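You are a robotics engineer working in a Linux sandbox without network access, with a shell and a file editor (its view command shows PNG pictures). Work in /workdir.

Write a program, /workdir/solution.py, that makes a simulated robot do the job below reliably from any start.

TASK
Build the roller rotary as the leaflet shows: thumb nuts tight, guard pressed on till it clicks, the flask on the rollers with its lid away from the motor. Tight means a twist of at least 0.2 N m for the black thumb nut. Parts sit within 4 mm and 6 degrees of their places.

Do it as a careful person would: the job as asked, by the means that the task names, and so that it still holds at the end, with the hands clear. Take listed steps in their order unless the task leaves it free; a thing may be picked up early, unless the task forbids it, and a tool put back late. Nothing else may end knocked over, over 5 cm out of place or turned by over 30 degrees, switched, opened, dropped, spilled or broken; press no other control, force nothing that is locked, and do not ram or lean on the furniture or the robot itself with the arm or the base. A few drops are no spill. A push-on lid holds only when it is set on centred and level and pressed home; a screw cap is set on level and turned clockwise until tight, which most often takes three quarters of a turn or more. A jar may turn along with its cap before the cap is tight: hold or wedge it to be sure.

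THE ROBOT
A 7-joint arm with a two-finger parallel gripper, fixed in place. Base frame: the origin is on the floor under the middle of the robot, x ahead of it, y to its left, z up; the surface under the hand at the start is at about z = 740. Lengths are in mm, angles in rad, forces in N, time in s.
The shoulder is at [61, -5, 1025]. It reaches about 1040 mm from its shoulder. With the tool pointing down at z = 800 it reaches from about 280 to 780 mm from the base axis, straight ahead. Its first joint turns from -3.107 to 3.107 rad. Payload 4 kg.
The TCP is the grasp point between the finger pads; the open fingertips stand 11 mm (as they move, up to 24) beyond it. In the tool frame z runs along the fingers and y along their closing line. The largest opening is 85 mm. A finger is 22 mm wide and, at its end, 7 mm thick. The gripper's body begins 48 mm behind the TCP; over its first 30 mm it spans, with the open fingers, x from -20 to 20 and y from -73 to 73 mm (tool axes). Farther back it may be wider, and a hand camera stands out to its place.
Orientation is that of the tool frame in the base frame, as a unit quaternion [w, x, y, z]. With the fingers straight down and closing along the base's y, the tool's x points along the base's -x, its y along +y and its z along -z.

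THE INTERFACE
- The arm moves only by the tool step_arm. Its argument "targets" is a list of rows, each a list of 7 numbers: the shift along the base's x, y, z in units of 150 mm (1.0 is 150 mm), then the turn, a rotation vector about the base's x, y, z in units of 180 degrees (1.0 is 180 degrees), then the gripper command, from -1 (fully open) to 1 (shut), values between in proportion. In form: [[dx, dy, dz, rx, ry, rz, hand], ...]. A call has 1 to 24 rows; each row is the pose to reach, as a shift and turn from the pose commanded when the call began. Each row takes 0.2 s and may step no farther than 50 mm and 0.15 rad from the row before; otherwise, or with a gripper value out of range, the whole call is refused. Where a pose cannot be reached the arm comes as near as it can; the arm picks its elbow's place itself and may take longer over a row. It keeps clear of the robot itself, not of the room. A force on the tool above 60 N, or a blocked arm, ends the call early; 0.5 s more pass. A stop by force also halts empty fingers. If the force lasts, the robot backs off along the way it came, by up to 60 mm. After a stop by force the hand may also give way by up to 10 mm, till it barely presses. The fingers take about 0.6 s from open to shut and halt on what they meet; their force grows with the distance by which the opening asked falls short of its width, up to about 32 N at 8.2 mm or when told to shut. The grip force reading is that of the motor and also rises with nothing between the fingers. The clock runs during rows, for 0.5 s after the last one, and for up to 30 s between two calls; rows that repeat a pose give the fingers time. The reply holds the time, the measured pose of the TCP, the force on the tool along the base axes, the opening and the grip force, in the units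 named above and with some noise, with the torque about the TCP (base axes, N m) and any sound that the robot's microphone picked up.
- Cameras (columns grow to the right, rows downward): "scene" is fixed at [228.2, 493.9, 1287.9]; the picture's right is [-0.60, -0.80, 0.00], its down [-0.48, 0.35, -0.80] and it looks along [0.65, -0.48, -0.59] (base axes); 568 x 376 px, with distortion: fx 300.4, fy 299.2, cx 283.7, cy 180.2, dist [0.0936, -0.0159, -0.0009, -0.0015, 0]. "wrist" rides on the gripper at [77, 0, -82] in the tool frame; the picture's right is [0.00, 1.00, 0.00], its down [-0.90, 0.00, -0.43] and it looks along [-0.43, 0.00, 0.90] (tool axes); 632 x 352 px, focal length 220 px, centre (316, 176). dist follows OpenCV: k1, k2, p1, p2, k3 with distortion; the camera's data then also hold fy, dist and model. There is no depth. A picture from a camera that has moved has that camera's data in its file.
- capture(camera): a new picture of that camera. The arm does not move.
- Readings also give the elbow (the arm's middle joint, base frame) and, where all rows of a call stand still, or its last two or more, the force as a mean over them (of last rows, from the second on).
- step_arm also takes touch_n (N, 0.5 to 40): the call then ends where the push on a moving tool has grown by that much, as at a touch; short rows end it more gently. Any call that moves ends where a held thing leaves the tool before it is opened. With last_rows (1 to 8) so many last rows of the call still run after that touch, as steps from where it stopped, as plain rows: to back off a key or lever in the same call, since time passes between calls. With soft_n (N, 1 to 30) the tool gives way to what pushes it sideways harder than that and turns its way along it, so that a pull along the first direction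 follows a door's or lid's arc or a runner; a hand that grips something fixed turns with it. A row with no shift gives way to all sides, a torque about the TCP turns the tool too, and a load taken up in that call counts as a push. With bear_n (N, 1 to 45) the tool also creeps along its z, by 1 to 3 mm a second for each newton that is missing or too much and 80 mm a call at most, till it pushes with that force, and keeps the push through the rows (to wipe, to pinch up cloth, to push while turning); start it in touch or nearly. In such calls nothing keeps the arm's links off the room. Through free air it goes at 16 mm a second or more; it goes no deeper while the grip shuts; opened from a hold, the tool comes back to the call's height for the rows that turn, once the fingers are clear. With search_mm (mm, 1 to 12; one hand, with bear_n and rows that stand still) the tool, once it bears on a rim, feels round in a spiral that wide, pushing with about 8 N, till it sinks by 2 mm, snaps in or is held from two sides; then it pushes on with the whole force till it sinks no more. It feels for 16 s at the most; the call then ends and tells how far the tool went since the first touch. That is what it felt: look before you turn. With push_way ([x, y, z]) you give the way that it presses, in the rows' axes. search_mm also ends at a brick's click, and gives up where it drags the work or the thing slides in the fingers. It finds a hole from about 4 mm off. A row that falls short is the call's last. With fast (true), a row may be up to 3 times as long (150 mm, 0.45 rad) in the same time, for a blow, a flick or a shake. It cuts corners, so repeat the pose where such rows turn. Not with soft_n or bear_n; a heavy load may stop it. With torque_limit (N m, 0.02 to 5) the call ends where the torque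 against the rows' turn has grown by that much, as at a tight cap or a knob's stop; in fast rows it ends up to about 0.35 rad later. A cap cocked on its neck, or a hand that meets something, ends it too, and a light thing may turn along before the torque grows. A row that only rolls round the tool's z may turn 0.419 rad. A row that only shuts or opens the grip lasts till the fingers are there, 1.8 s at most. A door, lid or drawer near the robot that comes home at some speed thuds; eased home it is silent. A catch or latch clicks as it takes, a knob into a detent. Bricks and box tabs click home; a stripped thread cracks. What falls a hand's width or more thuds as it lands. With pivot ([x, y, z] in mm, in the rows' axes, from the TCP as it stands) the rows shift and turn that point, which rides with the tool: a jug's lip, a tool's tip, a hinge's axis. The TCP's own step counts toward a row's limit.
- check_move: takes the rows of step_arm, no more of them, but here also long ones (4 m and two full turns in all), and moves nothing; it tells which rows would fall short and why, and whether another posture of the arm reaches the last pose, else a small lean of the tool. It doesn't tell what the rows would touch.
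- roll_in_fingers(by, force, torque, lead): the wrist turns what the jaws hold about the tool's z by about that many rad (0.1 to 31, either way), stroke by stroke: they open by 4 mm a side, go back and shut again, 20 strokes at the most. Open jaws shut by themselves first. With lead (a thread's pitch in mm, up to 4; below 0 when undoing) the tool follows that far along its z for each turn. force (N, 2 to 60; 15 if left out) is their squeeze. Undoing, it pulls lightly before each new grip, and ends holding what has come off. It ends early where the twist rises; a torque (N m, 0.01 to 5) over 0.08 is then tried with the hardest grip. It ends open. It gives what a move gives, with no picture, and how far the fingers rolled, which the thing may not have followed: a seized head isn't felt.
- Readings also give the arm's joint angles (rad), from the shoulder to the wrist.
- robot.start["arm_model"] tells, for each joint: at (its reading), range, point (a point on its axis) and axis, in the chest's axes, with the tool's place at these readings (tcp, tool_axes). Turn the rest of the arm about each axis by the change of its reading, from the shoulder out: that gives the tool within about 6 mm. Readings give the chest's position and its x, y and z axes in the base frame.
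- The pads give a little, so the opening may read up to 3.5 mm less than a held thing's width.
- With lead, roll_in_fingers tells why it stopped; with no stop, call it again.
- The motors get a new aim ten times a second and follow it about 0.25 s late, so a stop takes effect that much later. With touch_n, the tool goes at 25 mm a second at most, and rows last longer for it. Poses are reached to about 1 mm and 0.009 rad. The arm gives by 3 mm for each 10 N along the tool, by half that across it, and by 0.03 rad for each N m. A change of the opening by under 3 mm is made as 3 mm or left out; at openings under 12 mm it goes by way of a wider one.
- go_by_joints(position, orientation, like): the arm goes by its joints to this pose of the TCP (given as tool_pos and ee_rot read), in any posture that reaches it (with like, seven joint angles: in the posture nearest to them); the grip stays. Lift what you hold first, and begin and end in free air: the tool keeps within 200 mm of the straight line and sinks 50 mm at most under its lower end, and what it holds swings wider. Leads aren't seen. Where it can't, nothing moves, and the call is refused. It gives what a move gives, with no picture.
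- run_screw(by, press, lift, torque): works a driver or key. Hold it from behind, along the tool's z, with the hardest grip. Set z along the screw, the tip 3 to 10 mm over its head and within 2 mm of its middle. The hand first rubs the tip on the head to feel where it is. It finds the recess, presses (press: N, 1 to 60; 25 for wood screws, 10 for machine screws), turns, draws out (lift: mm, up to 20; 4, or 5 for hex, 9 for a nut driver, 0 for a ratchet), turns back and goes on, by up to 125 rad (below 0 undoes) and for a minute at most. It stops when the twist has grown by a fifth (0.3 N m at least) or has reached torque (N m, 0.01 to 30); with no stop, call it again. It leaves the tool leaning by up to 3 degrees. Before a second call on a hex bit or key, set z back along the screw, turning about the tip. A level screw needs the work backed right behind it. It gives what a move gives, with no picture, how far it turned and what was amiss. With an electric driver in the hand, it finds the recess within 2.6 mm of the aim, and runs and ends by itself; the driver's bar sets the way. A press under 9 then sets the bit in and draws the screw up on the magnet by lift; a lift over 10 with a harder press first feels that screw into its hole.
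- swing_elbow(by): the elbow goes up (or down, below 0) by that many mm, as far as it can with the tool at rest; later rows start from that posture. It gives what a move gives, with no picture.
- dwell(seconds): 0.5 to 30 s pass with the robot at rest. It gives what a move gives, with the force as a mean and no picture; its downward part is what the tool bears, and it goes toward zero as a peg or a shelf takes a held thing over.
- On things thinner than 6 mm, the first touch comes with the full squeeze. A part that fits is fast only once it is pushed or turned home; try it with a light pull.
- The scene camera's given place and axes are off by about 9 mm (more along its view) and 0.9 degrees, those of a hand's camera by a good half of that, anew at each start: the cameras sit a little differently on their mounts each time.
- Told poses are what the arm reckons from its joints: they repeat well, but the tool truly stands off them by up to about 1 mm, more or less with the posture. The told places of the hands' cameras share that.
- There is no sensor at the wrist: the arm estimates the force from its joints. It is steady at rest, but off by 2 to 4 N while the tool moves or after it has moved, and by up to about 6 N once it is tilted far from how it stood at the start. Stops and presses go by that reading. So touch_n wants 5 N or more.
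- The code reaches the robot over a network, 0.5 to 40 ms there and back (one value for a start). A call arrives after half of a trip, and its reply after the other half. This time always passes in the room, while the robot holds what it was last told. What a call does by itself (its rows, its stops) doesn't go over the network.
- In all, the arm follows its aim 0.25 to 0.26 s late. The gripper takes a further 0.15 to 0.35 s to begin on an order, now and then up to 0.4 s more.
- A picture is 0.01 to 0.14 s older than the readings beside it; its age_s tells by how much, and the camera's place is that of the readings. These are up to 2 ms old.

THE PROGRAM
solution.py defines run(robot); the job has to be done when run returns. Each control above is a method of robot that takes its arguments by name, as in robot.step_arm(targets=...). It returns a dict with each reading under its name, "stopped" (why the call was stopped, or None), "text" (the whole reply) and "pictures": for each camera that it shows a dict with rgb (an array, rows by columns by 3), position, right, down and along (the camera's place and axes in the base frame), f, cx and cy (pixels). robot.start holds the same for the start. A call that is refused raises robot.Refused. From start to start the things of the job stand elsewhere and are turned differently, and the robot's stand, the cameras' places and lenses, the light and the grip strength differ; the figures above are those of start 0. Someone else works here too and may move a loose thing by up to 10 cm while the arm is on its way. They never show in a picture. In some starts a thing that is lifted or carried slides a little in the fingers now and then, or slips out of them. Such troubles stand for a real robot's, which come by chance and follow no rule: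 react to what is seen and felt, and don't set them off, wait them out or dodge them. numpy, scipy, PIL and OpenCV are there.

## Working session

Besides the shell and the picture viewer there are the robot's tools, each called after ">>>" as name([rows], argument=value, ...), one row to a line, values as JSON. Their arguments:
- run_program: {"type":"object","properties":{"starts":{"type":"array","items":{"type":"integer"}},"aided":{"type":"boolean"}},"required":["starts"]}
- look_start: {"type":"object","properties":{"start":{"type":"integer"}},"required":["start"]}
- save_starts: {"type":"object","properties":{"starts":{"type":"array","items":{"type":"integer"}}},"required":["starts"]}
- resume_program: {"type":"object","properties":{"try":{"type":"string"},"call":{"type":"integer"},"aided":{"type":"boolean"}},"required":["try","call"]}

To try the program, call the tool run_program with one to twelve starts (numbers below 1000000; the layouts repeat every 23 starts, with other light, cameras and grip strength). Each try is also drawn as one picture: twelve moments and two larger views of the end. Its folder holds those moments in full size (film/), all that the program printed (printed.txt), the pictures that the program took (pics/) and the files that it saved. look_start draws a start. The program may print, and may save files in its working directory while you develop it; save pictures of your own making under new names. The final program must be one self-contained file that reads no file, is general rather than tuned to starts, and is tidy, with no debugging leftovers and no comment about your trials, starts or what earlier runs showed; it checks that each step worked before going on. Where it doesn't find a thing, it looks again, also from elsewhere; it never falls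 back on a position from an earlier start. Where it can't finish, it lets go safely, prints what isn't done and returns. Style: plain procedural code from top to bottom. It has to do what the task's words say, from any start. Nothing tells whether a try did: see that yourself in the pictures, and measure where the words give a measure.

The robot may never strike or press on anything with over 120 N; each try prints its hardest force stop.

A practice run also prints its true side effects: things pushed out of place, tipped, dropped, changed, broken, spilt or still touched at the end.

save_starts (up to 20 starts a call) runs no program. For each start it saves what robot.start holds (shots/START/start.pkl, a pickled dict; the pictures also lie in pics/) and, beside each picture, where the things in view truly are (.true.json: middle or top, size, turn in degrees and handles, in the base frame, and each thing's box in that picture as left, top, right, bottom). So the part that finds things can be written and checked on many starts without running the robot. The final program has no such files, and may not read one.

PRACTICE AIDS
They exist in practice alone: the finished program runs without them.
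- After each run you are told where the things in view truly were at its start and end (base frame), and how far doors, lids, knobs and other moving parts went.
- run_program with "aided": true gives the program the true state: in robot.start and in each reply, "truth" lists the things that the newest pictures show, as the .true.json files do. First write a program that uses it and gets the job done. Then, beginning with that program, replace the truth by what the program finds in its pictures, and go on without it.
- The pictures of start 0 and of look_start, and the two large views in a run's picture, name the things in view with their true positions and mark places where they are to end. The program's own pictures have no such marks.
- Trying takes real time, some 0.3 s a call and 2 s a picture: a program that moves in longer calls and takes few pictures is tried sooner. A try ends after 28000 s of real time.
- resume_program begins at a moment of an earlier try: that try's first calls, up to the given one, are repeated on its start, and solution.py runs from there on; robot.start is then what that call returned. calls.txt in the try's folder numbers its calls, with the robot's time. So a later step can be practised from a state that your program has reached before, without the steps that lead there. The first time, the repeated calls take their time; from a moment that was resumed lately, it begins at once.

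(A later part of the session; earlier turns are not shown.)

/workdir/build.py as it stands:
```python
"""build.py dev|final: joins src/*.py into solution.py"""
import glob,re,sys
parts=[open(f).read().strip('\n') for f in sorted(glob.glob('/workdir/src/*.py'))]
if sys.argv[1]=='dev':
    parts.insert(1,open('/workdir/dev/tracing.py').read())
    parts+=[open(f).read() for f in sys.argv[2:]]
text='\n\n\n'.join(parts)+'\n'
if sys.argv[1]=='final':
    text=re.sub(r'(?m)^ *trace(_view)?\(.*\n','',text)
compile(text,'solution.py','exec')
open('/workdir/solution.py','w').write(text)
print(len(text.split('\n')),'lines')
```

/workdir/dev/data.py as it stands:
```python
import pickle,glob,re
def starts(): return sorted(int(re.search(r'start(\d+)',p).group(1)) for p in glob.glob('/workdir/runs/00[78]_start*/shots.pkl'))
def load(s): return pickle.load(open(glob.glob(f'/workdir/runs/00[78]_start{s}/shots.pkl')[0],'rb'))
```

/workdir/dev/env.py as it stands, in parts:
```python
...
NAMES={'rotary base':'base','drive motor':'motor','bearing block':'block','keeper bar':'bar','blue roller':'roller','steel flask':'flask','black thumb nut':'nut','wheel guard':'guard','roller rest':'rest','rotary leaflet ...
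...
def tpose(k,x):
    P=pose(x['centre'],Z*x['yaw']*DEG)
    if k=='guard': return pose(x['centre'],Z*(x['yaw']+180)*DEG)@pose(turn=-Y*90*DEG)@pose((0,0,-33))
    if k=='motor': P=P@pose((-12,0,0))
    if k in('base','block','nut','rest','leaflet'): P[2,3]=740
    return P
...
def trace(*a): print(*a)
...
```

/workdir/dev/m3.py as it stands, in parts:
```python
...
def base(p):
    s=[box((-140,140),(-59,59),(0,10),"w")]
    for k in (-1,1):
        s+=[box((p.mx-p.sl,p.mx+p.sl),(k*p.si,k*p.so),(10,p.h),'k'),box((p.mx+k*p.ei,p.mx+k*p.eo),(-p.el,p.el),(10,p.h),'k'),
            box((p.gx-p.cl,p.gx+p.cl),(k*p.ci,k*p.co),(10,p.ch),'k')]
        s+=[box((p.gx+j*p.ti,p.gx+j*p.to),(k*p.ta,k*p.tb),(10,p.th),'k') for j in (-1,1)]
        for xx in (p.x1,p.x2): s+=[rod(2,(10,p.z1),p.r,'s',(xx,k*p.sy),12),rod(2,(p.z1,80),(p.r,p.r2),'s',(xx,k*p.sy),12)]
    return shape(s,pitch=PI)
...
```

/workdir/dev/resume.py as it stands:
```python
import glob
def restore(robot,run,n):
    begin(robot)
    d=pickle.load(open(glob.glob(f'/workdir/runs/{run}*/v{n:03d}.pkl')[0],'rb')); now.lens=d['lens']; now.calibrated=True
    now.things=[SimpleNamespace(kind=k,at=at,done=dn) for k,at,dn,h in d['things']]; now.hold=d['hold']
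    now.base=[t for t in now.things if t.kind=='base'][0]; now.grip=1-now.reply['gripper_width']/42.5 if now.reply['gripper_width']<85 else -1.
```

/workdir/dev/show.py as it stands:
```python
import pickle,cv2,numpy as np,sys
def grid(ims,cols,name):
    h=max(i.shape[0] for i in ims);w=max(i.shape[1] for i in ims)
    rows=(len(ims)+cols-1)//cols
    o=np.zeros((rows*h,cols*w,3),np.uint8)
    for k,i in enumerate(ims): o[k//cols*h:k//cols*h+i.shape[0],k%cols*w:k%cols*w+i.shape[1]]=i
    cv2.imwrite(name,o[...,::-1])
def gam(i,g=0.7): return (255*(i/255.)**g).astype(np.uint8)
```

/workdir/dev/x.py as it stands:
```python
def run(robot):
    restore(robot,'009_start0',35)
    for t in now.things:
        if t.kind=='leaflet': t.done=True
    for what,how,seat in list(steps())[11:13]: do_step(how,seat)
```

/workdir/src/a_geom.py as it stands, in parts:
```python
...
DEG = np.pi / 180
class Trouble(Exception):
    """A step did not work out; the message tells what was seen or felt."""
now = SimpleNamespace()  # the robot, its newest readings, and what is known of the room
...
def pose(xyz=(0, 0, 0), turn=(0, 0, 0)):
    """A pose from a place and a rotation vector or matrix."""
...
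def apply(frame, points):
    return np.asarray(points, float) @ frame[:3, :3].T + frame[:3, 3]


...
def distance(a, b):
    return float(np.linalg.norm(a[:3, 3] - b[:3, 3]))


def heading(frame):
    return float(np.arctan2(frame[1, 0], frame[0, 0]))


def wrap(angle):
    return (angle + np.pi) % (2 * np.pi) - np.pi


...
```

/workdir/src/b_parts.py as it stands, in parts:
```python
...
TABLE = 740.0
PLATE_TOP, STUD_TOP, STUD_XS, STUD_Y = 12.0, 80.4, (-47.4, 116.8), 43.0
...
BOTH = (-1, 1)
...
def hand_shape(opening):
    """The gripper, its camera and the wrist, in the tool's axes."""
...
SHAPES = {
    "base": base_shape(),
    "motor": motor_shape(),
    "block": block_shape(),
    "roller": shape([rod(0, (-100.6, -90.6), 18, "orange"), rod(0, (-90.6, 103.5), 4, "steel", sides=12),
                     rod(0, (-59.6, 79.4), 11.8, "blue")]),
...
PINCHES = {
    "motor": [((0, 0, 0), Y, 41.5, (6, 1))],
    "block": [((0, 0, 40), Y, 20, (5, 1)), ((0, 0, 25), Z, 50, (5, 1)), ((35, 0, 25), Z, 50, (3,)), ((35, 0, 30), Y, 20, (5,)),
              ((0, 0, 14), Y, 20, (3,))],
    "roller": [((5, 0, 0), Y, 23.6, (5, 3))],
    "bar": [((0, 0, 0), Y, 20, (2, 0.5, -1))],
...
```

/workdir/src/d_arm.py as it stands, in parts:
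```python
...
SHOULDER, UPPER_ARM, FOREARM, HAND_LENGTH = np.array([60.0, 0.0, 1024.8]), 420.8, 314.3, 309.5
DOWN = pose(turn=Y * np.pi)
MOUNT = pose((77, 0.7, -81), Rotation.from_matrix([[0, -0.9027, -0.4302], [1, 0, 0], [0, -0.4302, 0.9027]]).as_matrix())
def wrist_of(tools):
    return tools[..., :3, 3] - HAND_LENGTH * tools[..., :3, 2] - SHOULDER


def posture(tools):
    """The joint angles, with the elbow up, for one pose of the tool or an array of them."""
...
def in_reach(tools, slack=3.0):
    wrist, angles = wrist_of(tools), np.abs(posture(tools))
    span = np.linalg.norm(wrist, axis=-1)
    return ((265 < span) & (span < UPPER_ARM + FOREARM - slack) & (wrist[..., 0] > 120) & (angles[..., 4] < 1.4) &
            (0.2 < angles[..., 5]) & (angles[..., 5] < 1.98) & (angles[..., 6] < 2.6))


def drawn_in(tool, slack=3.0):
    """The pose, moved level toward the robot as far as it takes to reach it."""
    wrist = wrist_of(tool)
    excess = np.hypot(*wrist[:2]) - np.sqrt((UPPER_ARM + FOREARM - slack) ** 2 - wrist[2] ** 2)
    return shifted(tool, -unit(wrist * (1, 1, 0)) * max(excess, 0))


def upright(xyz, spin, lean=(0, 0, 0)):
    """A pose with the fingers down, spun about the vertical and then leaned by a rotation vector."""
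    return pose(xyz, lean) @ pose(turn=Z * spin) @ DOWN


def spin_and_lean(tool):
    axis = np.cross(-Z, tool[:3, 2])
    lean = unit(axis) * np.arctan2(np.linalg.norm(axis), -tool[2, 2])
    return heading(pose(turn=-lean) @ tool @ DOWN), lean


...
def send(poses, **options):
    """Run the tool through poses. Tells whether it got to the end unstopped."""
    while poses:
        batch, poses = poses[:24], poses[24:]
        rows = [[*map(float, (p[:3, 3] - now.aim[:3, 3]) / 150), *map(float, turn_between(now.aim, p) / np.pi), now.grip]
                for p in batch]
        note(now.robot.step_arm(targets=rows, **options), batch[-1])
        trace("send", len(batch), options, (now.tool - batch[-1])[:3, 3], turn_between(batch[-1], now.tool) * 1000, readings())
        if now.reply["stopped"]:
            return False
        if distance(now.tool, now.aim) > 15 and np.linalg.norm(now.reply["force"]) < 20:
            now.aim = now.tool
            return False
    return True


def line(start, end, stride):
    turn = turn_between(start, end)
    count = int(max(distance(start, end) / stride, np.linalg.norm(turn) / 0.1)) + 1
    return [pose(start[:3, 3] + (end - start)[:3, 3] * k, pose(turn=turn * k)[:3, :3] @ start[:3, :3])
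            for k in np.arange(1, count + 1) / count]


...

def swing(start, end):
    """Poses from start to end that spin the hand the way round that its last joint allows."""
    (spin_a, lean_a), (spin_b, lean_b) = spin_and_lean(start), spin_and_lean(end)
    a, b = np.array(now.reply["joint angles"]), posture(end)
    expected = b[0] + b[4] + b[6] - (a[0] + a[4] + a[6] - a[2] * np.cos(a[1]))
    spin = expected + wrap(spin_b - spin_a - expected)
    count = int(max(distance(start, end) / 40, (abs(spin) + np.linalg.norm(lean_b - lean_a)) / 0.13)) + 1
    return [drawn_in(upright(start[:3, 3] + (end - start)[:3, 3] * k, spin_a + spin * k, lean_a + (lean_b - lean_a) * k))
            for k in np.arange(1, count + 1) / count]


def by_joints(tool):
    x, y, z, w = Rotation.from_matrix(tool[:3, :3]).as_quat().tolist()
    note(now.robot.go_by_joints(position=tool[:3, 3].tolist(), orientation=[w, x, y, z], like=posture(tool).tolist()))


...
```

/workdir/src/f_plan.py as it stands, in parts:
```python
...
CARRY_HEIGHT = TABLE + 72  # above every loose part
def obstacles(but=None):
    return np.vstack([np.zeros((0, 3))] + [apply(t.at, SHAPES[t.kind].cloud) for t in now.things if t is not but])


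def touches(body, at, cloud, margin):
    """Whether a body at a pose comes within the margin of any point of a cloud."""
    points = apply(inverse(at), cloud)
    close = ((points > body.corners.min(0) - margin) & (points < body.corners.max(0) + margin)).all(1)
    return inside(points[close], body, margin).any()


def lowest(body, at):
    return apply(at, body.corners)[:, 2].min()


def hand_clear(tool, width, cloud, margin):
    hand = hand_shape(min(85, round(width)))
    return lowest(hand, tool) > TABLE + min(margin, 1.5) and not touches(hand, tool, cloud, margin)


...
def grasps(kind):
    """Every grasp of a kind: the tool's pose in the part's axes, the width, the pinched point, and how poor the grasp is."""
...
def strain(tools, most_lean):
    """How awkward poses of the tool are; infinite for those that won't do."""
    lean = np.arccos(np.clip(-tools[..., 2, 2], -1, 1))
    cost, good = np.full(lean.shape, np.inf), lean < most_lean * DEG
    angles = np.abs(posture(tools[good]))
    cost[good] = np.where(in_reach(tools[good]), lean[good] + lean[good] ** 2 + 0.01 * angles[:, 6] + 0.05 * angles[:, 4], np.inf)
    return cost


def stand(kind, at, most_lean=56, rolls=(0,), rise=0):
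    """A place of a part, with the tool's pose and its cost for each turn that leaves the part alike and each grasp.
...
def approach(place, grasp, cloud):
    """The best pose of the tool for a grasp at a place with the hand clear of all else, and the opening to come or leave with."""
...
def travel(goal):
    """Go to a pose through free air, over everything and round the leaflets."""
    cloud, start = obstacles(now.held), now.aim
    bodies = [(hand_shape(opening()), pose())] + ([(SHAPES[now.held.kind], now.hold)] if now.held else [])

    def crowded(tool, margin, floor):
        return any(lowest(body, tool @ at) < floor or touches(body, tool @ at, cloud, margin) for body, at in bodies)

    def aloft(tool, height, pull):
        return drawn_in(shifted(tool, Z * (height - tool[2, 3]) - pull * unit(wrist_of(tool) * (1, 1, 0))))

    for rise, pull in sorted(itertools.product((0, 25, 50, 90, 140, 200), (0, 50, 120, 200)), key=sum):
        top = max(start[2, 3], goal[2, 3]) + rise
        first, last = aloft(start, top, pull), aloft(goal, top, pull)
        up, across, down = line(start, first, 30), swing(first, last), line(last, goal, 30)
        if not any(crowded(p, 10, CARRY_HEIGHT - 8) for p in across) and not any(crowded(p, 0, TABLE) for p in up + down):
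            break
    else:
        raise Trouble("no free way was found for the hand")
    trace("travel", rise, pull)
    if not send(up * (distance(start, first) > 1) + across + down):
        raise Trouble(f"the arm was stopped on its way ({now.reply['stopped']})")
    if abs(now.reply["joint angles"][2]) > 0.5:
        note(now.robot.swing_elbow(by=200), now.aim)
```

```bash
cd /workdir && cat runs/011_start0/log.txt | cut -c1-400
```

```text
[227|3] route guard [ 633.78 -203.43  750.53] stage [array([ 76.37, -43.79,  10.54]), array([-150.  ,  -22.5 ,   38.97])] 24 24
[232|5] send 3 {} [0.  0.1 0.1] [ 0.01 -2.   -2.  ] F[0, 1, 0] w24.3 j[0.0, 0.4, 0.1, 2.0, -0.1, 0.7, 0.1]  
[232|5] travel 0 0
[236|7] send 22 {} [ 0.43  0.22 -0.52] [ 1.29 -3.7   0.11] F[-1, 0, 0] w24.3 j[0.6, 1.2, 0.9, 1.2, -0.1, 1.2, -1.8]  
[239|8] view 1
[239|8] follow guard [-0.5  -0.16  0.44] [-0.05 -0.09  0.14] 0.96
[240|9] send 2 {} [0.71 0.18 0.09] [-0.45 -2.73 -4.33] F[0, 2, -1] w24.3 j[0.3, 1.1, 0.3, 1.2, 0.5, 1.2, -2.2]  
[242|10] send 3 {'touch_n': 10} [ 0.18 -0.54  0.09] [-0.45 -2.73 -4.33] F[-1, 1, -1] w24.3 j[0.3, 1.1, 0.3, 1.3, 0.5, 1.1, -2.2]  
[242|10] view 2
[242|10] follow guard [ 0.01 -0.    0.  ] [ 0.    0.   -0.02] 0.00
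[242|10] TROUBLE the guard is not where it was
[243|11] send 4 {} [-0.19  0.37  0.62] [ 1.29 -3.7  -2.4 ] F[-1, -1, -1] w24.3 j[0.3, 1.1, 0.3, 1.2, 0.5, 1.3, -2.2]  
[245|11] send 3 {} [-0.19  0.47  0.42] [ 1.29 -3.7  -2.4 ] F[0, 1, -1] w85.1 j[0.3, 1.1, 0.3, 1.2, 0.5, 1.3, -2.2]  
[245|11] travel 0 0
[249|13] send 15 {} [0.9  0.09 0.7 ] [-7.07 -4.24 -2.83] F[0, 1, -1] w85.1 j[-0.4, 0.8, -0.0, 0.9, 0.0, 1.5, -1.2]  
[249|13] view 3
[249|13] travel 0 0
[254|15] send 24 {} [0.2  0.29 0.1 ] [ 1.32 -1.5  -3.14] F[0, 1, 0] w85.1 j[-0.6, 0.8, -0.7, 1.0, 0.5, 1.5, 1.5]  
[255|15] send 2 {} [ 0.1  -0.11 -0.3 ] [ 1.41 -1.41 -5.66] F[1, 0, -1] w85.1 j[-0.6, 0.8, -0.7, 1.0, 0.5, 1.5, 1.6]  
[256|16] view 4
[256|18] stock [('nut', [432.0, -9.0, 740.0]), ('nut', [723.0, 163.0, 739.0]), ('nut', [356.0, -55.0, 740.0]), ('nut', [490.0, 193.0, 740.0]), ('flask', [877.0, 396.0, 765.0]), ('rest', [697.0, 406.0, 738.0]), ('guard', [689.0, -174.0, 751.0])] {}
[256|21] route guard [ 689.31 -173.99  750.7 ] stage [array([ 74.99, -43.5 ,  11.6 ]), array([-150.  ,  -22.5 ,   38.97])] 16 24
[263|24] send 3 {} [0.3  0.19 0.  ] [ 1.41 -1.41 -7.07] F[0, 0, -2] w16.0 j[-0.5, 0.8, -0.4, 1.0, 0.3, 1.5, 1.7]  
[263|24] travel 0 0
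[269|26] send 24 {} [ 0.89  0.49 -0.5 ] [-3.98 -7.69 -6.28] F[-2, -1, 0] w16.0 j[0.2, 0.9, 0.4, 0.8, 0.3, 1.6, -0.9]  
[272|27] send 15 {} [0.8  0.04 0.26] [-2.06 -3.58 -1.96] F[1, 2, -2] w16.0 j[0.4, 1.2, 0.6, 0.8, 0.2, 1.5, -2.0]  
[274|29] view 5
[274|29] follow guard [-0.26 -0.28  0.25] [-0.02 -0.08  0.17] 0.89
[275|29] send 2 {} [ 0.17 -0.21 -0.16] [-2.66 -4.05 -6.35] F[0, 1, 0] w16.0 j[0.3, 1.2, 0.2, 0.8, 0.5, 1.4, -2.1]  
[277|30] send 4 {'touch_n': 10} [ 0.08 -0.23  0.25] [-0.59 -2.45 -5.49] F[0, 2, 0] w16.0 j[0.2, 1.2, 0.2, 0.9, 0.5, 1.3, -2.2]  
[277|30] view 6
[277|30] follow guard [-0.13 -0.35 -0.41] [0.01 0.   0.  ] 0.97
[279|31] send 3 {} [ 0.18 -0.03  0.45] [-0.59 -2.45 -5.49] F[0, 2, 0] w4.0 j[0.2, 1.2, 0.2, 0.9, 0.5, 1.3, -2.2]  
[280|33] send 6 {} [ 0.38  0.57 -0.03] [-0.59 -2.45 -5.49] F[-1, 2, -2] w4.0 j[0.2, 1.1, 0.2, 0.9, 0.5, 1.4, -2.1]  
[280|33] travel 90 0
[286|36] send 24 {} [ 42.7  -82.79   0.38] [-300.56 -295.82 -301.28] F[-1, 1, -1] w4.0 j[0.6, 1.1, 0.4, 0.7, -0.0, 2.1, -0.5]  
[286|36] TROUBLE the arm was stopped on its way (None)
[286|37] send 6 {} [ -0.3  -0.1 -15.6] [ 5.99 -7.13  0.82] F[-1, 1, -3] w4.0 j[0.6, 1.0, 0.4, 0.7, -0.0, 2.0, -0.5]  
[286|37] travel 0 0
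[287|38] send 12 {} [ 104.8  -154.9    96.88] [-474.24 -450.52 -472.99] F[-1, 2, -1] w4.0 j[0.6, 1.0, 0.4, 0.8, -0.1, 2.0, -0.5]  
```

View /workdir/runs/011_start0/film.png

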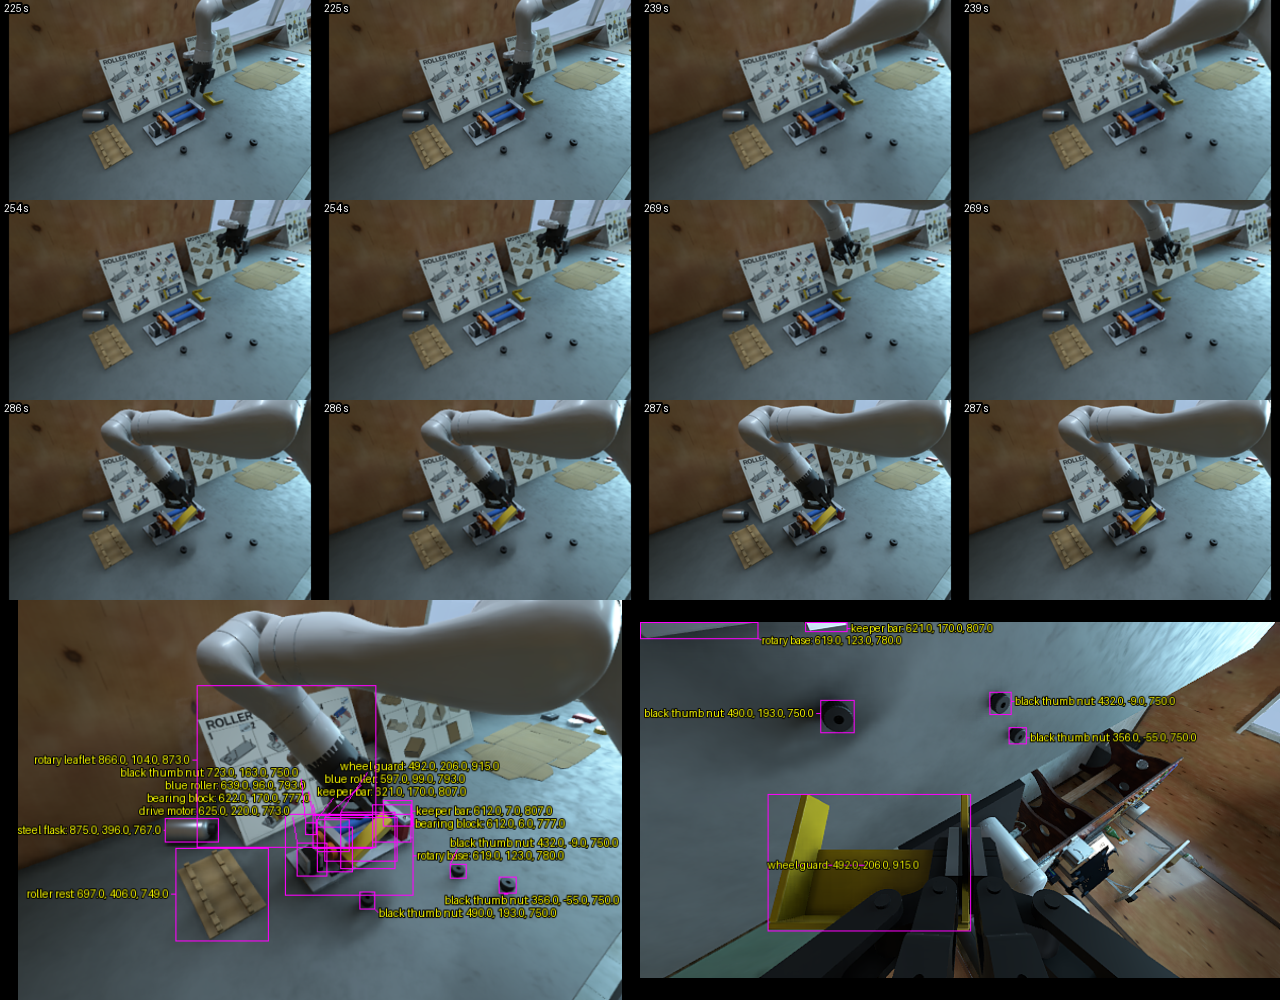

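```bash
cd /workdir && python - <<'E'
import pickle
d=pickle.load(open('shots/0/start.pkl','rb'))
print(list(d)); 
for j in d['arm_model']['joints'] if 'joints' in d['arm_model'] else d['arm_model']: print(j)
E
python - <<'E'
p='/workdir/src/d_arm.py'; s=open(p).read()
s=s.replace('''    return ((265 < span) & (span < UPPER_ARM + FOREARM - slack) & (wrist[..., 0] > 120) & (angles[..., 4] < 1.4) &
            (0.2 < angles[..., 5]) & (angles[..., 5] < 1.98) & (angles[..., 6] < 2.6))''','''    return ((265 < span) & (span < UPPER_ARM + FOREARM - slack) & (wrist[..., 0] > 120) & (angles[..., 4] < 1.4) &
            (0.2 < angles[..., 5]) & (angles[..., 6] < 2.6))''')
s=s.replace('''    """Run the tool through poses. Tells whether it got to the end unstopped."""
''','''    """Run the tool through poses. Tells whether it got to the end unstopped."""
    poses = [p for a, b in zip([now.aim, *poses], poses) for p in line(a, b, 48)]
''')
s=s.replace("np.linalg.norm(turn) / 0.1)) + 1","np.linalg.norm(turn) / 0.14)) + 1")
old=s[s.index('def swing('):s.index('def by_joints')]
s=s.replace(old,'''def swing(start, end, straighten):
    """Poses from start to end that spin the hand the way round that its last joint allows; it may straighten up between."""
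    (spin_a, lean_a), (spin_b, lean_b) = spin_and_lean(start), spin_and_lean(end)
    a, b = np.array(now.reply["joint angles"]), posture(end)
    expected = b[0] + b[4] + b[6] - (a[0] + a[4] + a[6] - a[2] * np.cos(a[1]))
    spin = expected + wrap(spin_b - spin_a - expected)
    pace = 4 if straighten else 1
    tilt = pace * max(np.linalg.norm(lean_a), np.linalg.norm(lean_b)) if straighten else np.linalg.norm(lean_b - lean_a)
    count = int(max(distance(start, end) / 40, (abs(spin) + tilt) / 0.13)) + 1
    return [drawn_in(upright(start[:3, 3] + (end - start)[:3, 3] * k, spin_a + spin * k,
                             lean_a * max(0, 1 - pace * k) + lean_b * max(0, 1 - pace * (1 - k))))
            for k in np.arange(1, count + 1) / count]


''')
s=s.replace('DOWN = pose','MOST_BEND = 1.98  # of the wrist\nDOWN = pose')
open(p,'w').write(s)
p='/workdir/src/f_plan.py'; s=open(p).read()
s=s.replace('''    angles = np.abs(posture(tools[good]))
    cost[good] = np.where(in_reach(tools[good]), lean[good] + lean[good] ** 2 + 0.01 * angles[:, 6] + 0.05 * angles[:, 4], np.inf)
''','''    tools, lean = tools[good], lean[good]
    angles, bend = np.abs(posture(tools)), posture(pose(100 * Z) @ tools)[:, 5]
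    awkward = lean + lean ** 2 + 0.01 * angles[:, 6] + 0.05 * angles[:, 4] + 0.3 * np.maximum(0, bend - 1.5)
    cost[good] = np.where(in_reach(tools) & (bend < MOST_BEND), awkward, np.inf)
''')
old=s[s.index('    for rise, pull in sorted('):s.index('    else:\n        raise Trouble("no free way')]
s=s.replace(old,'''    for rise, pull, straighten in sorted(itertools.product((0, 25, 50, 90, 140, 200), (0, 50, 120, 200), (0, 1)), key=sum):
        top = max(start[2, 3], goal[2, 3]) + rise
        first, last = aloft(start, top, pull), aloft(goal, top, pull)
        up, across, down = line(start, first, 30), swing(first, last, straighten), line(last, goal, 30)
        bend = max(MOST_BEND, posture(start)[5] + 0.01, posture(goal)[5] + 0.01)
        if (posture(np.array(up + across + down))[:, 5].max() < bend and not any(crowded(p, 10, CARRY_HEIGHT - 8) for p in across)
                and not any(crowded(p, 0, TABLE) for p in up + down)):
            break
''')
s=s.replace('trace("travel", rise, pull)','trace("travel", rise, pull, straighten)')
open(p,'w').write(s)
E
cd /workdir; python build.py dev dev/resume.py dev/x.py
```

```text
['stopped', 'text', 't', 'tool_pos', 'ee_rot', 'force', 'wrist_torque', 'gripper_width', 'finger_force', 'joint angles', 'elbow', 'chest position', 'chest axes', 'pictures', 'arm_model']
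at
range
point
axis
slides
tcp
tool_axes
1390 lines
```

>>> resume_program(try="009_start0", call=138, aided=true)

```text
start 0: the program ran to its end; ended at 373 s after 88 calls; force stops 0; side effects: none; picture: runs/012_start0/film.png
truly, at the start (base frame, mm): rotary base middle [619.0, 123.0, 780.0], turned -93.0 degrees; drive motor middle [613.0, -324.0, 761.0], turned -94.0 degrees; bearing block middle [436.0, 124.0, 765.0], turned -175.0 degrees; keeper bar middle [482.0, -165.0, 745.0], turned 124.0 degrees; bearing block middle [366.0, -236.0, 765.0], turned -155.0 degrees; keeper bar middle [735.0, -75.0, 745.0], turned -93.0 degrees; blue roller middle [629.0, 408.0, 765.0], turned -90.0 degrees; blue roller middle [691.0, 408.0, 765.0], turned -90.0 degrees; steel flask middle [875.0, 396.0, 767.0], turned -127.0 degrees; black thumb nut middle [723.0, 163.0, 750.0], turned 65.0 degrees; black thumb nut middle [356.0, -55.0, 750.0], turned 136.0 degrees; black thumb nut middle [432.0, -9.0, 750.0], turned -34.0 degrees; black thumb nut middle [490.0, 193.0, 750.0], turned -140.0 degrees; wheel guard middle [642.0, -171.0, 751.0], turned 76.0 degrees
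truly, at the end (base frame, mm): rotary base middle [619.0, 123.0, 780.0], turned -93.0 degrees; drive motor middle [625.0, 220.0, 773.0], turned -93.0 degrees; bearing block middle [622.0, 170.0, 777.0], turned 177.0 degrees; keeper bar middle [612.0, 7.0, 807.0], turned 177.0 degrees; bearing block middle [612.0, 6.0, 777.0], turned 177.0 degrees; keeper bar middle [621.0, 170.0, 807.0], turned -3.0 degrees; blue roller middle [597.0, 99.0, 793.0], turned -93.0 degrees; blue roller middle [639.0, 96.0, 793.0], turned -93.0 degrees; steel flask middle [618.0, 89.0, 826.0], turned -93.0 degrees; black thumb nut middle [723.0, 163.0, 750.0], turned 65.0 degrees; black thumb nut middle [356.0, -55.0, 750.0], turned 136.0 degrees; black thumb nut middle [432.0, -9.0, 750.0], turned -34.0 degrees; black thumb nut middle [490.0, 193.0, 750.0], turned -140.0 degrees; wheel guard middle [623.0, 197.0, 785.0], turned -93.0 degrees; rotary leaflet middle [866.0, 104.0, 873.0], turned -90.0 degrees; roller rest middle [697.0, 406.0, 749.0], turned -90.0 degrees
truly, parts that move: brown gift box lid flap turns from 90 (shut) to 0 (open) degrees: 0 at the start, 0 to 0 on the way, 0 at the end
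Trying again: the guard is not where it was.
```

```bash
cd /workdir && python -c "
import pickle
d=pickle.load(open('shots/0/start.pkl','rb')); print(d['arm_model']['range'])"; cat runs/012_start0/log.txt | grep -v ' view \| travel ' | cut -c1-260 | awk '/route guard/{n++} n>=2' | grep -v 'send 1 {}'
```

```text
[[-3.05433, 3.05433], [-2.19911, 2.19911], [-3.05433, 3.05433], [0.03491, 2.53073], [-3.05433, 3.05433], [-2.04204, 2.04204], [-3.05433, 3.05433]]
[257|23] route guard [ 689.36 -174.15  751.21] stage [array([ 74.98, -43.47,  11.63]), array([150.  ,  22.5 ,  38.97])] 16 11
[264|25] send 3 {} [0.5  0.78 0.5 ] [ 4.24  1.41 -7.07] F[0, 0, 0] w16.0 j[-0.5, 0.8, -0.4, 1.0, 0.3, 1.5, 1.7]  
[269|27] send 24 {} [0.7  0.65 0.1 ] [-6.56 -7.71 -1.25] F[0, 0, -2] w16.0 j[0.2, 0.9, 0.4, 0.8, 0.3, 1.6, -0.9]  
[273|29] send 15 {} [0.47 0.53 0.27] [-4.06 -1.47 -7.11] F[0, 1, -1] w16.0 j[0.4, 1.2, 0.6, 0.8, 0.2, 1.5, -2.0]  
[274|30] follow guard [-0.31 -0.12 -0.05] [-0.1  -0.06  0.17] 0.87
[275|30] send 2 {} [ 0.12 -0.4  -0.69] [-5.86 -0.92 -5.79] F[-1, 1, -1] w16.0 j[0.3, 1.2, 0.2, 0.8, 0.5, 1.5, -2.1]  
[278|31] send 3 {'touch_n': 10} [ 0.45 -0.03  0.12] [-5.25 -0.46 -4.32] F[1, 2, 0] w16.0 j[0.2, 1.2, 0.2, 0.9, 0.5, 1.3, -2.2]  
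[278|31] follow guard [-0.19 -0.07 -0.35] [ 0.02 -0.    0.06] 0.97
[279|32] send 3 {} [0.55 0.17 0.42] [-5.25 -0.46 -4.32] F[2, 2, 0] w4.0 j[0.2, 1.2, 0.2, 0.9, 0.5, 1.3, -2.2]  
[281|34] send 6 {} [0.35 0.27 0.59] [-5.25 -0.46 -4.32] F[0, 0, -1] w4.0 j[0.2, 1.1, 0.2, 0.9, 0.5, 1.4, -2.1]  
[287|38] send 24 {} [0.23 0.55 0.58] [-3.73 -2.47 -3.79] F[-1, 1, -1] w4.0 j[0.0, 0.5, -0.3, 1.7, 0.2, 1.0, -1.5]  
[290|41] send 16 {} [ 0.09 -0.43 -0.12] [-2.38 -2.98 -3.36] F[-1, 1, -2] w4.0 j[-0.0, 1.0, -0.7, 1.4, -0.1, 1.3, -1.0]  
[292|43] hold (0, 0, 0) [-0.35  0.95 -0.27] [-0.01  0.58  0.11] 0.92
[293|44] send 2 {} [0.3  0.03 0.08] [-5.63 -3.37 -4.65] F[0, 1, -1] w4.0 j[0.2, 0.9, -0.1, 1.4, -0.5, 1.3, -0.6]  
[296|45] send 5 {'touch_n': 6} [-0.2   0.33  2.38] [-1.95  0.26 -3.69] F[-1, 1, 2] w4.0 j[0.2, 1.0, -0.1, 1.4, -0.5, 1.3, -0.6]  
[298|47] send 3 {} [-0.3   0.23  2.38] [-4.41 -1.79 -2.67] F[0, 2, -2] w10.9 j[0.2, 1.0, -0.1, 1.4, -0.5, 1.3, -0.6]  
[299|47] send 5 {} [ 0.53 -0.52  0.52] [-5.63 -3.37 -4.65] F[-1, 2, -2] w10.9 j[0.2, 1.0, -0.1, 1.3, -0.5, 1.4, -0.6]  
[299|47] route guard [402.05 329.02 739.78] direct [array([-120.21,   -0.11,    0.02]), array([176.69,   0.  ,  -0.  ])] 42 34
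[301|48] send 3 {} [ 0.43 -0.32  0.42] [-4.88 -3.57 -2.87] F[-1, 2, -2] w41.9 j[0.2, 1.0, -0.1, 1.3, -0.5, 1.4, -0.6]  
[306|50] send 23 {} [ 0.11  0.67 -0.06] [ 2.94 -2.   -6.21] F[-1, 0, 1] w41.9 j[0.6, 0.6, -0.3, 1.6, 0.2, 1.0, 0.1]  
[306|51] follow guard [ 1.4   0.74 -0.44] [ 0.05 -0.02  0.09] 1.00
[307|51] send 2 {} [ 0.44  0.24 -0.22] [ 2.94 -2.   -9.59] F[-1, 1, 1] w41.9 j[0.6, 0.6, -0.3, 1.7, 0.2, 0.9, 0.1]  
[310|52] send 4 {'touch_n': 10} [ 0.55  0.33 -0.12] [ 2.94 -2.   -7.86] F[1, 0, -1] w41.9 j[0.6, 0.7, -0.3, 1.7, 0.2, 0.8, 0.1]  
[310|52] follow guard [-0.08 -0.47 -0.43] [ 0.04 -0.01 -0.02] 0.97
[311|54] send 3 {} [ 0.15 -0.07  0.28] [ 2.95 -2.   -2.4 ] F[0, 1, 1] w22.1 j[0.6, 0.7, -0.3, 1.7, 0.2, 0.8, 0.1]  
[313|55] send 6 {} [ 0.45  0.23 -0.12] [ 4.68 -1.   -2.4 ] F[0, 1, -2] w22.1 j[0.6, 0.6, -0.3, 1.6, 0.2, 1.0, 0.1]  
[316|57] send 11 {} [ 0.22 -0.58  0.13] [ 3.82 -6.11 -2.25] F[0, 2, -1] w22.1 j[0.3, 0.8, 0.0, 1.1, -0.0, 1.3, -0.4]  
[316|58] hold (0, 0, 0) [ 0.06  0.34 -0.29] [ 0.01  0.73 -0.12] 0.76
[316|58] base [-0.2  -0.07 -1.27] [0.   0.01 0.03] 0.83
[317|59] send 2 {} [ 0.45 -0.41  0.66] [ 5.65 -4.93 -4.82] F[0, 1, 0] w22.1 j[0.3, 0.8, 0.0, 1.1, -0.0, 1.3, -0.4]  
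[321|62] send 8 {'touch_n': 12} [ 0.45 -0.81  0.86] [-0.34 -4.76 -2.72] F[1, -1, -1] w22.1 j[0.3, 0.9, 0.0, 1.2, -0.0, 1.1, -0.4]  
[321|62] insert guard 0 short -1.14 [ 0.45 -0.81]
[322|64] send 3 {} [ 0.25 -0.51  0.56] [-0.35 -4.75 -4.78] F[0, 0, -1] w33.9 j[0.3, 0.9, 0.0, 1.2, -0.0, 1.1, -0.4]  
[324|65] send 5 {} [ 0.61 -0.28  0.57] [-0.34 -4.76 -2.72] F[0, 1, -1] w33.9 j[0.3, 0.8, 0.0, 1.1, -0.0, 1.2, -0.4]  
[324|65] base [-1.   -0.2  -1.46] [ 0.01  0.02 -0.09] 0.72
[324|65] seated guard [0.37 0.61 1.75] [-0.03  0.33  0.12] 0.99
[325|66] send 3 {} [ 0.61 -0.28  0.37] [-0.34 -4.76 -2.72] F[0, 1, -1] w0.0 j[0.3, 0.8, 0.0, 1.1, -0.0, 1.2, -0.4]  
[326|66] send 2 {} [ 0.46 -0.17  0.81] [-0.34 -4.76 -2.72] F[1, 0, 0] w0.0 j[0.3, 0.9, 0.0, 1.2, -0.0, 1.1, -0.4]  
[326|66] ['stopped', 'text', 't', 'tool_pos', 'ee_rot', 'force', 'wrist_torque', 'gripper_width', 'finger_force', 'joint angles', 'elbow', "joints allow a turn about the tool's z of", 'chest position', 'chest axes', 'truth', 'pictures'] t: 326.4
tool_pos: [624.3, 196.6, 855.0]
ee_rot: [0.0, 1.0, -0.031, -0.003]
force: [0.8, 0.5, -0.5]
wrist_torque: [-0.05, 0.06, -0.22]
gripper_width: 0.0
finger_force: 25.5
joint angles: [0.335, 0.852, 0.005, 1.173, -0.009, 1.122, -0.391]
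elbow: [360.9, 98.9, 1302.0]
joints allow a turn about the tool's z of: [3.142, -4.014]
chest position: [0.2, 0.2, 1024.8]
chest axes: [[1.0, 0.0, 0.0], [0.0, 1.0, 0.0], [0.0, 0.0, 1.0]]
[328|68] send 6 {'touch_n': 6} [0.86 0.33 6.21] [-0.34 -4.76 -2.72] F[0, 0, 0] w0.0 j[0.3, 0.9, 0.0, 1.2, -0.0, 1.1, -0.4] stopped in row 6: the force on the tool changed by as much as was asked; the commanded pose now lies on the row's line, as far along as t
[329|70] press 1.11 [0.2, -0.4, 0.7] []
[330|71] press 1.01 [-0.1, -0.4, 2.6] []
[330|72] press 0.71 [-0.4, -0.4, 4.6] []
[331|74] press 0.71 [-0.6, -0.4, 7.0] []
[332|75] press 0.61 [-0.8, -0.1, 7.0] []
[333|76] press 0.61 [-1.5, 0.1, 8.7] []
[334|78] press 0.51 [-1.5, 0.0, 10.0] []
[334|79] press 0.51 [-1.6, -0.1, 11.3] []
[335|80] press 0.51 [-2.5, -0.1, 13.2] []
[336|81] press 0.61 [-1.9, 0.4, 14.3] []
[336|83] press 0.51 [-2.5, 0.8, 15.8] []
[337|84] press 0.61 [-2.5, 0.7, 15.8] []
[338|85] press -0.59 [-5.4, -1.7, 19.1] ['heard: snap']
[339|87] press -0.69 [-6.0, -1.9, 20.6] []
[339|88] press -0.69 [-6.6, -2.2, 22.2] []
[340|89] press -0.69 [-7.1, -2.4, 23.5] []
[341|91] send 3 {} [-0.4 -0.3 14.1] [ 1.87 -4.06 -0.01] F[-7, -2, 24] w0.0 j[0.3, 0.9, 0.0, 1.2, -0.0, 1.1, -0.4]  
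[343|93] send 5 {} [-0.86 -0.29  0.  ] [0. 0. 0.] F[1, 1, -2] w0.0 j[0.3, 0.8, 0.0, 1.1, -0.0, 1.2, -0.4]  
[345|94] send 3 {} [-0.76 -0.39  0.  ] [0. 0. 0.] F[1, 1, -2] w85.1 j[0.3, 0.8, 0.0, 1.1, -0.0, 1.2, -0.4]  
[345|94] base [-0.97 -0.17 -1.45] [ 0.02  0.02 -0.07] 0.71
[345|94] seated guard [0.31 0.56 0.31] [ 0.18 -0.25  0.21] 1.00
[345|94] route flask [876.54 395.95 764.53] direct [array([-120.22,   18.71,  -35.54]), array([-93.31,  34.94,  -2.02])] 74 74
[346|95] send 3 {} [-0.76 -0.39  0.  ] [0. 0. 0.] F[1, 1, -2] w74.4 j[0.3, 0.8, 0.0, 1.1, -0.0, 1.2, -0.4]  
[351|97] send 18 {} [-0.84  0.11 -0.44] [ 4.26  2.97 -3.79] F[-1, 0, 1] w74.4 j[0.4, 1.2, -0.2, 0.8, 0.2, 0.5, 0.5]  
[351|97] follow flask [-0.18 -1.45 -1.43] [ 1.45 -0.84  0.43] 0.88
[352|97] send 2 {} [-0.55 -0.26 -0.34] [-2.05  6.6  -1.25] F[0, -1, 0] w74.4 j[0.4, 1.3, -0.2, 0.6, 0.2, 0.6, 0.5]  
[354|98] send 4 {'touch_n': 10} [-0.83  0.13 -0.55] [-2.05  6.6  -1.25] F[0, 0, 1] w74.4 j[0.4, 1.5, -0.2, 0.2, 0.2, 0.7, 0.6]  
[354|99] follow flask [-0.89 -0.55  1.78] [ 1.09 -0.33 -0.38] 0.67
[356|100] send 3 {} [-0.63 -0.17 -0.35] [-2.05  4.01 -3.54] F[0, 0, 1] w53.6 j[0.4, 1.5, -0.2, 0.2, 0.2, 0.7, 0.6]  
[358|101] send 6 {} [-1.11 -0.21  0.36] [-2.05  4.01 -3.54] F[0, -1, -2] w53.6 j[0.4, 1.4, -0.2, 0.2, 0.2, 0.9, 0.6]  
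[364|105] send 24 {} [-0.78  0.48 -0.44] [-1.99  3.58  0.72] F[1, 1, -2] w53.6 j[0.1, 0.9, -0.4, 1.0, 0.2, 1.3, 1.1]  
[366|107] send 7 {} [-0.58 -0.87  0.06] [-1.87 -2.24 -0.81] F[-1, 1, -1] w53.6 j[-0.5, 0.9, -0.7, 1.4, -0.1, 0.9, 1.6]  
[367|109] hold (0, 0, 0) [-0.3   0.56 -0.35] [ 0.04 -0.87 -0.05] 0.82
[367|109] base [ 0.36  0.44 -0.51] [-0.  0. -0.] 0.86
[368|109] send 2 {} [-0.86 -0.64 -1.16] [-0.23  0.85  1.59] F[0, 0, 0] w53.6 j[-0.3, 0.8, -0.3, 1.4, -0.5, 0.9, 1.9]  
[370|111] send 3 {'touch_n': 12} [ 0.54 -0.54  2.74] [ 4.1  -3.75  1.73] F[0, -1, 5] w53.6 j[-0.3, 0.9, -0.3, 1.4, -0.5, 0.9, 1.9]  
[370|111] insert flask 0 short 0.74 [ 0.54 -0.54]
[372|113] send 3 {} [ 0.54 -0.64  2.74] [ 5.84 -4.76 -0.06] F[-1, 0, 0] w73.9 j[-0.3, 0.9, -0.3, 1.4, -0.5, 0.9, 1.9]  
[373|114] send 5 {} [-1.02 -0.29 -1.1 ] [-1.6   0.34 -1.54] F[0, 1, -2] w73.9 j[-0.3, 0.8, -0.3, 1.4, -0.4, 1.0, 1.9]  
[373|114] base [ 0.39  0.68 -0.96] [0.01 0.   0.05] 0.68
[373|114] seated flask [-1.03  0.37  0.71] [ 1.61 -0.27  0.4 ] 0.83
```

View /workdir/runs/012_start0/film.png

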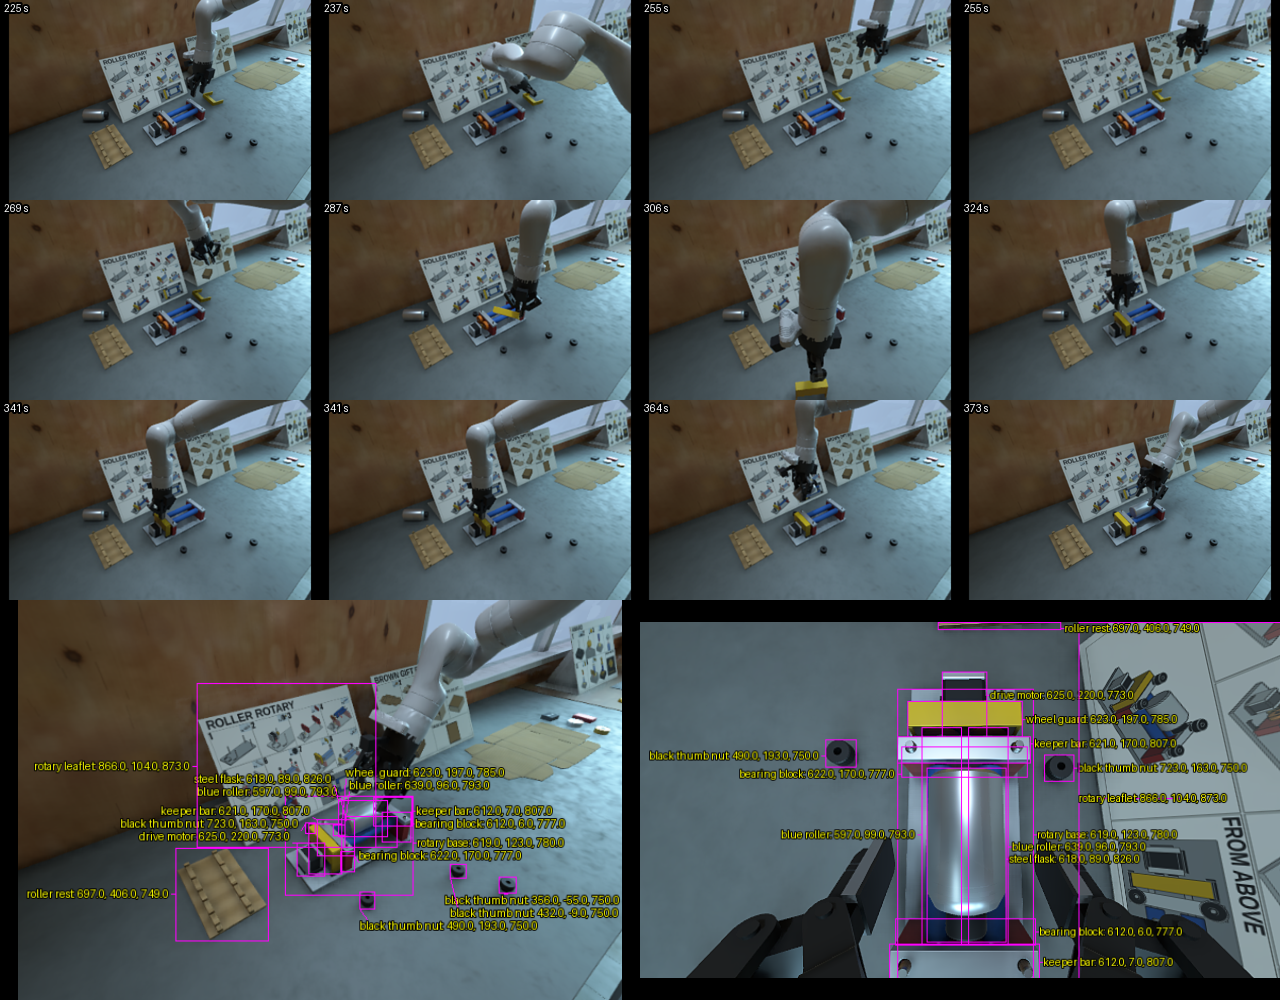

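```bash
cd /workdir/dev && cat > lay.py <<'E'
from env import *
import json
def layout(s):
    tr={}
    for f in glob.glob(f'/workdir/shots/{s}/pics/*.true.json'):
        for x in json.load(open(f))['things']: tr[(x['name'],tuple(x['centre']))]=x
    if s in starts():
        for x in load(s)[1]: tr[(x['name'],tuple(x['centre']))]=x
    now.things=[]; now.held=None
    for x in tr.values():
        k=NAMES.get(x['name']) or ('leaflet' if 'leaflet' in x['name'] else None)
        if k: now.things.append(SimpleNamespace(kind=k,at=tpose(k,x),done=k=='base'))
    now.base=[t for t in now.things if t.kind=='base'][0]
E
python - <<'E'
from lay import *
for s in range(23):
    layout(s); B=now.base.at
    d=pickle.load(open(f'/workdir/shots/{s}/start.pkl','rb'))
    sp=[np.linalg.norm(wrist_of(upright(apply(B,(x,y*43,72+7+14.5+18)),0))) for x in STUD_XS for y in BOTH]
    f=[t for t in now.things if t.kind=='flask']
    L=[t for t in now.things if t.kind=='leaflet']
    print(s,B[:2,3],round(heading(B)/DEG),np.round(sp),'flask',[(t.at[:2,3].round(),round(heading(t.at)/DEG)) for t in f],'leaf',[t.at[:2,3].tolist() for t in L],np.round(d['chest position'],1))
E
```

```text
0 [619. 123.] -93 [563. 642. 528. 611.] flask [(array([875., 396.]), -127)] leaf [[882.0, -420.0], [866.0, 104.0]] [   0.2    0.2 1024.8]
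1 [618. 106.] -77 [543. 626. 559. 641.] flask [(array([773., 437.]), 21)] leaf [[882.0, -420.0], [856.0, 79.0]] [   0.1   -0.1 1024.9]
2 [658. -40.] -90 [572. 655. 593. 674.] flask [(array([463.,  50.]), 82)] leaf [[929.0, -77.0]] [  -0.2   -0.1 1024.7]
3 [625.  46.] -92 [549. 631. 540. 623.] flask [(array([706., 350.]), 70)] leaf [[882.0, -470.0], [881.0, 75.0]] [  -0.1    0.1 1024.9]
4 [707. 165.] -104 [669. 741. 596. 676.] flask [(array([863., 476.]), 151)] leaf [[922.0, 139.0]] [  -0.     0.1 1024.8]
5 [608.  10.] -90 [526. 609. 534. 616.] flask [(array([408.,  90.]), -66)] leaf [[872.0, -24.0]] [  -0.1    0.  1024.7]
6 [641. -55.] 73 [633. 550. 672. 594.] flask [(array([788., 176.]), 12)] leaf [[862.0, -66.0]] [  -0.3    0.1 1024.9]
7 [661. 130.] -88 [599. 681. 578. 662.] flask [(array([793., 477.]), 141)] leaf [[906.0, 181.0]] [   0.    -0.  1024.9]
8 [695.  19.] -95 [616. 698. 605. 689.] flask [(array([721., 287.]), -95)] leaf [[911.0, 86.0]] [   0.1   -0.1 1024.8]
9 [564.  47.] -89 [489. 571. 488. 570.] flask [(array([688., 273.]), 131)] leaf [[882.0, -470.0], [873.0, 68.0]] [   0.    -0.1 1025. ]
10 [711.  12.] 77 [697. 614. 741. 664.] flask [(array([753., 392.]), -130)] leaf [[928.0, 52.0]] [  -0.    -0.  1024.9]
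11 [615. -55.] -85 [526. 609. 567. 645.] flask [(array([746., 301.]), -98)] leaf [[867.0, -16.0]] [   0.    -0.1 1024.8]
12 [654.  74.] -88 [579. 661. 573. 657.] flask [(array([769., 124.]), 102)] leaf [] [   0.     0.3 1024.8]
13 [606. 127.] -105 [565. 636. 494. 574.] flask [(array([821., 449.]), -102)] leaf [[882.0, -420.0], [844.0, 139.0]] [  -0.1   -0.1 1024.8]
14 [708. 112.] -91 [641. 723. 618. 702.] flask [(array([753., 459.]), 89)] leaf [] [  -0.2    0.  1024.6]
15 [708. 160.] -90 [654. 734. 622. 706.] flask [(array([747., 350.]), -170)] leaf [] [   0.2   -0.1 1024.9]
16 [608. 110.] -90 [546. 627. 523. 607.] flask [(array([448., 333.]), 70)] leaf [] [   0.     0.  1024.9]
17 [648. 140.] 93 [655. 571. 690. 611.] flask [(array([775., 401.]), 170)] leaf [] [   0.     0.1 1024.8]
18 [603.  44.] -95 [531. 612. 513. 596.] flask [(array([433., 300.]), -52)] leaf [] [   0.3   -0.  1024.9]
19 [574. -22.] -84 [486. 569. 522. 600.] flask [(array([768., 300.]), -17)] leaf [] [  -0.1    0.  1024.8]
20 [643. 139.] 86 [643. 562. 696. 621.] flask [(array([787., 567.]), 101)] leaf [[928.0, 200.0]] [   0.    -0.  1024.9]
21 [676.  15.] -89 [591. 675. 600. 682.] flask [(array([620., 410.]), -63)] leaf [] [  -0.     0.1 1024.8]
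22 [630. 137.] 92 [636. 553. 674. 596.] flask [(array([800., 419.]), -4)] leaf [] [  -0.     0.1 1024.8]
```

```bash
cd /workdir/dev && python - <<'E'
from lay import *
layout(4)
for t in now.things: print(t.kind,t.at[:3,3],round(heading(t.at)/DEG))
now.things=[t for t in now.things if t.kind in('flask','leaflet','rest','base')]
p=[t for t in now.things if t.kind=='flask'][0]; cloud=obstacles(p)
for ml in (56,62,70):
    st=stand('flask',p.at,ml); g=grasps('flask'); n=0
    for k in np.argsort(st.least):
        if np.isfinite(st.least[k]):
            n+=1; a=approach(st,k,cloud)
            if a: print(ml,k,g.points[k],st.least[k].round(2),np.r_[spin_and_lean(a.tool)]/DEG,a.opening,np.linalg.norm(wrist_of(a.tool)).round(),(g.tools[k][:3,2]))
    print(ml,n)
E
```

```text
base [707. 165. 740.] -104
motor [ 541.1  -244.72  761.  ] -110
block [ 405. -142.  740.] 142
bar [ 604. -102.  745.] -70
block [514.  94. 740.] -59
bar [ 695. -224.  745.] -91
roller [640. 505. 765.] -99
roller [383. 294. 755.] -89
flask [863. 476. 767.] 151
nut [578. 243. 740.] 101
nut [478. 301. 740.] -74
nut [733. 353. 740.] -118
nut [781. -34. 740.] 47
guard [388.58  55.01 751.  ] -89
leaflet [922. 139. 740.] -93
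rest [706. 493. 740.] -99
56 106
62 124
70 135
```

```bash
cd /workdir/dev && python - <<'E'
from lay import *
layout(4)
now.things=[t for t in now.things if t.kind in('flask','leaflet','rest','base')]
p=[t for t in now.things if t.kind=='flask'][0]; cloud=obstacles(p)
own=apply(p.at,SHAPES['flask'].cloud)
PINCHES['flask']+=[((46.5,0,0),Y,28,(6,3,0)),((17,0,0),Y,54,(1,)),((24,0,0),Y,54,(4,1))]; grasps.cache_clear()
st=stand('flask',p.at,70); g=grasps('flask'); res=[]
for k in range(len(g.tools)):
    for j in np.flatnonzero(np.isfinite(st.costs[:,k])):
        t=st.tools[j,k]; w=g.widths[k]+8; h=hand_shape(round(w))
        low=lowest(h,t)-TABLE
        res.append((low,k,j,touches(h,t,cloud,1),not hand_clear(t,w,own,.5)))
res.sort(reverse=True); seen=set()
for low,k,j,a,b in res:
    key=(tuple(g.points[k]),round(g.costs[k],3))
    if key in seen or a: continue
    seen.add(key); t=st.tools[j,k]
    print(round(low,1),g.points[k],g.costs[k].round(2),'rest',a,'own',b,'lean',(np.linalg.norm(spin_and_lean(t)[1])/DEG).round(),'way',g.tools[k][:3,2],np.linalg.norm(wrist_of(t)).round())
E
```

```text
4.4 [24.  0.  0.] 0.18 rest False own False lean 38.0 way [-0.42  0.   -0.91] 726.0
4.4 [17.  0.  0.] 0.12 rest False own False lean 38.0 way [-0.42  0.   -0.91] 729.0
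-0.4 [-36.   0.   0.] 0.14 rest False own True lean 45.0 way [-0.5   0.   -0.87] 730.0
-0.6 [-8.  0.  0.] 0.08 rest False own True lean 40.0 way [-0.34  0.   -0.94] 730.0
-1.7 [17.  0.  0.] 0.1 rest False own True lean 45.0 way [-0.09  0.   -1.  ] 717.0
-3.1 [-36.   0.   0.] 0.08 rest False own True lean 48.0 way [-0.57  0.   -0.82] 730.0
-3.8 [17.  0.  0.] 0.04 rest False own True lean 45.0 way [-0.09  0.   -1.  ] 719.0
-4.2 [-8.  0.  0.] 0.0 rest False own True lean 42.0 way [-0.42  0.   -0.91] 726.0
```

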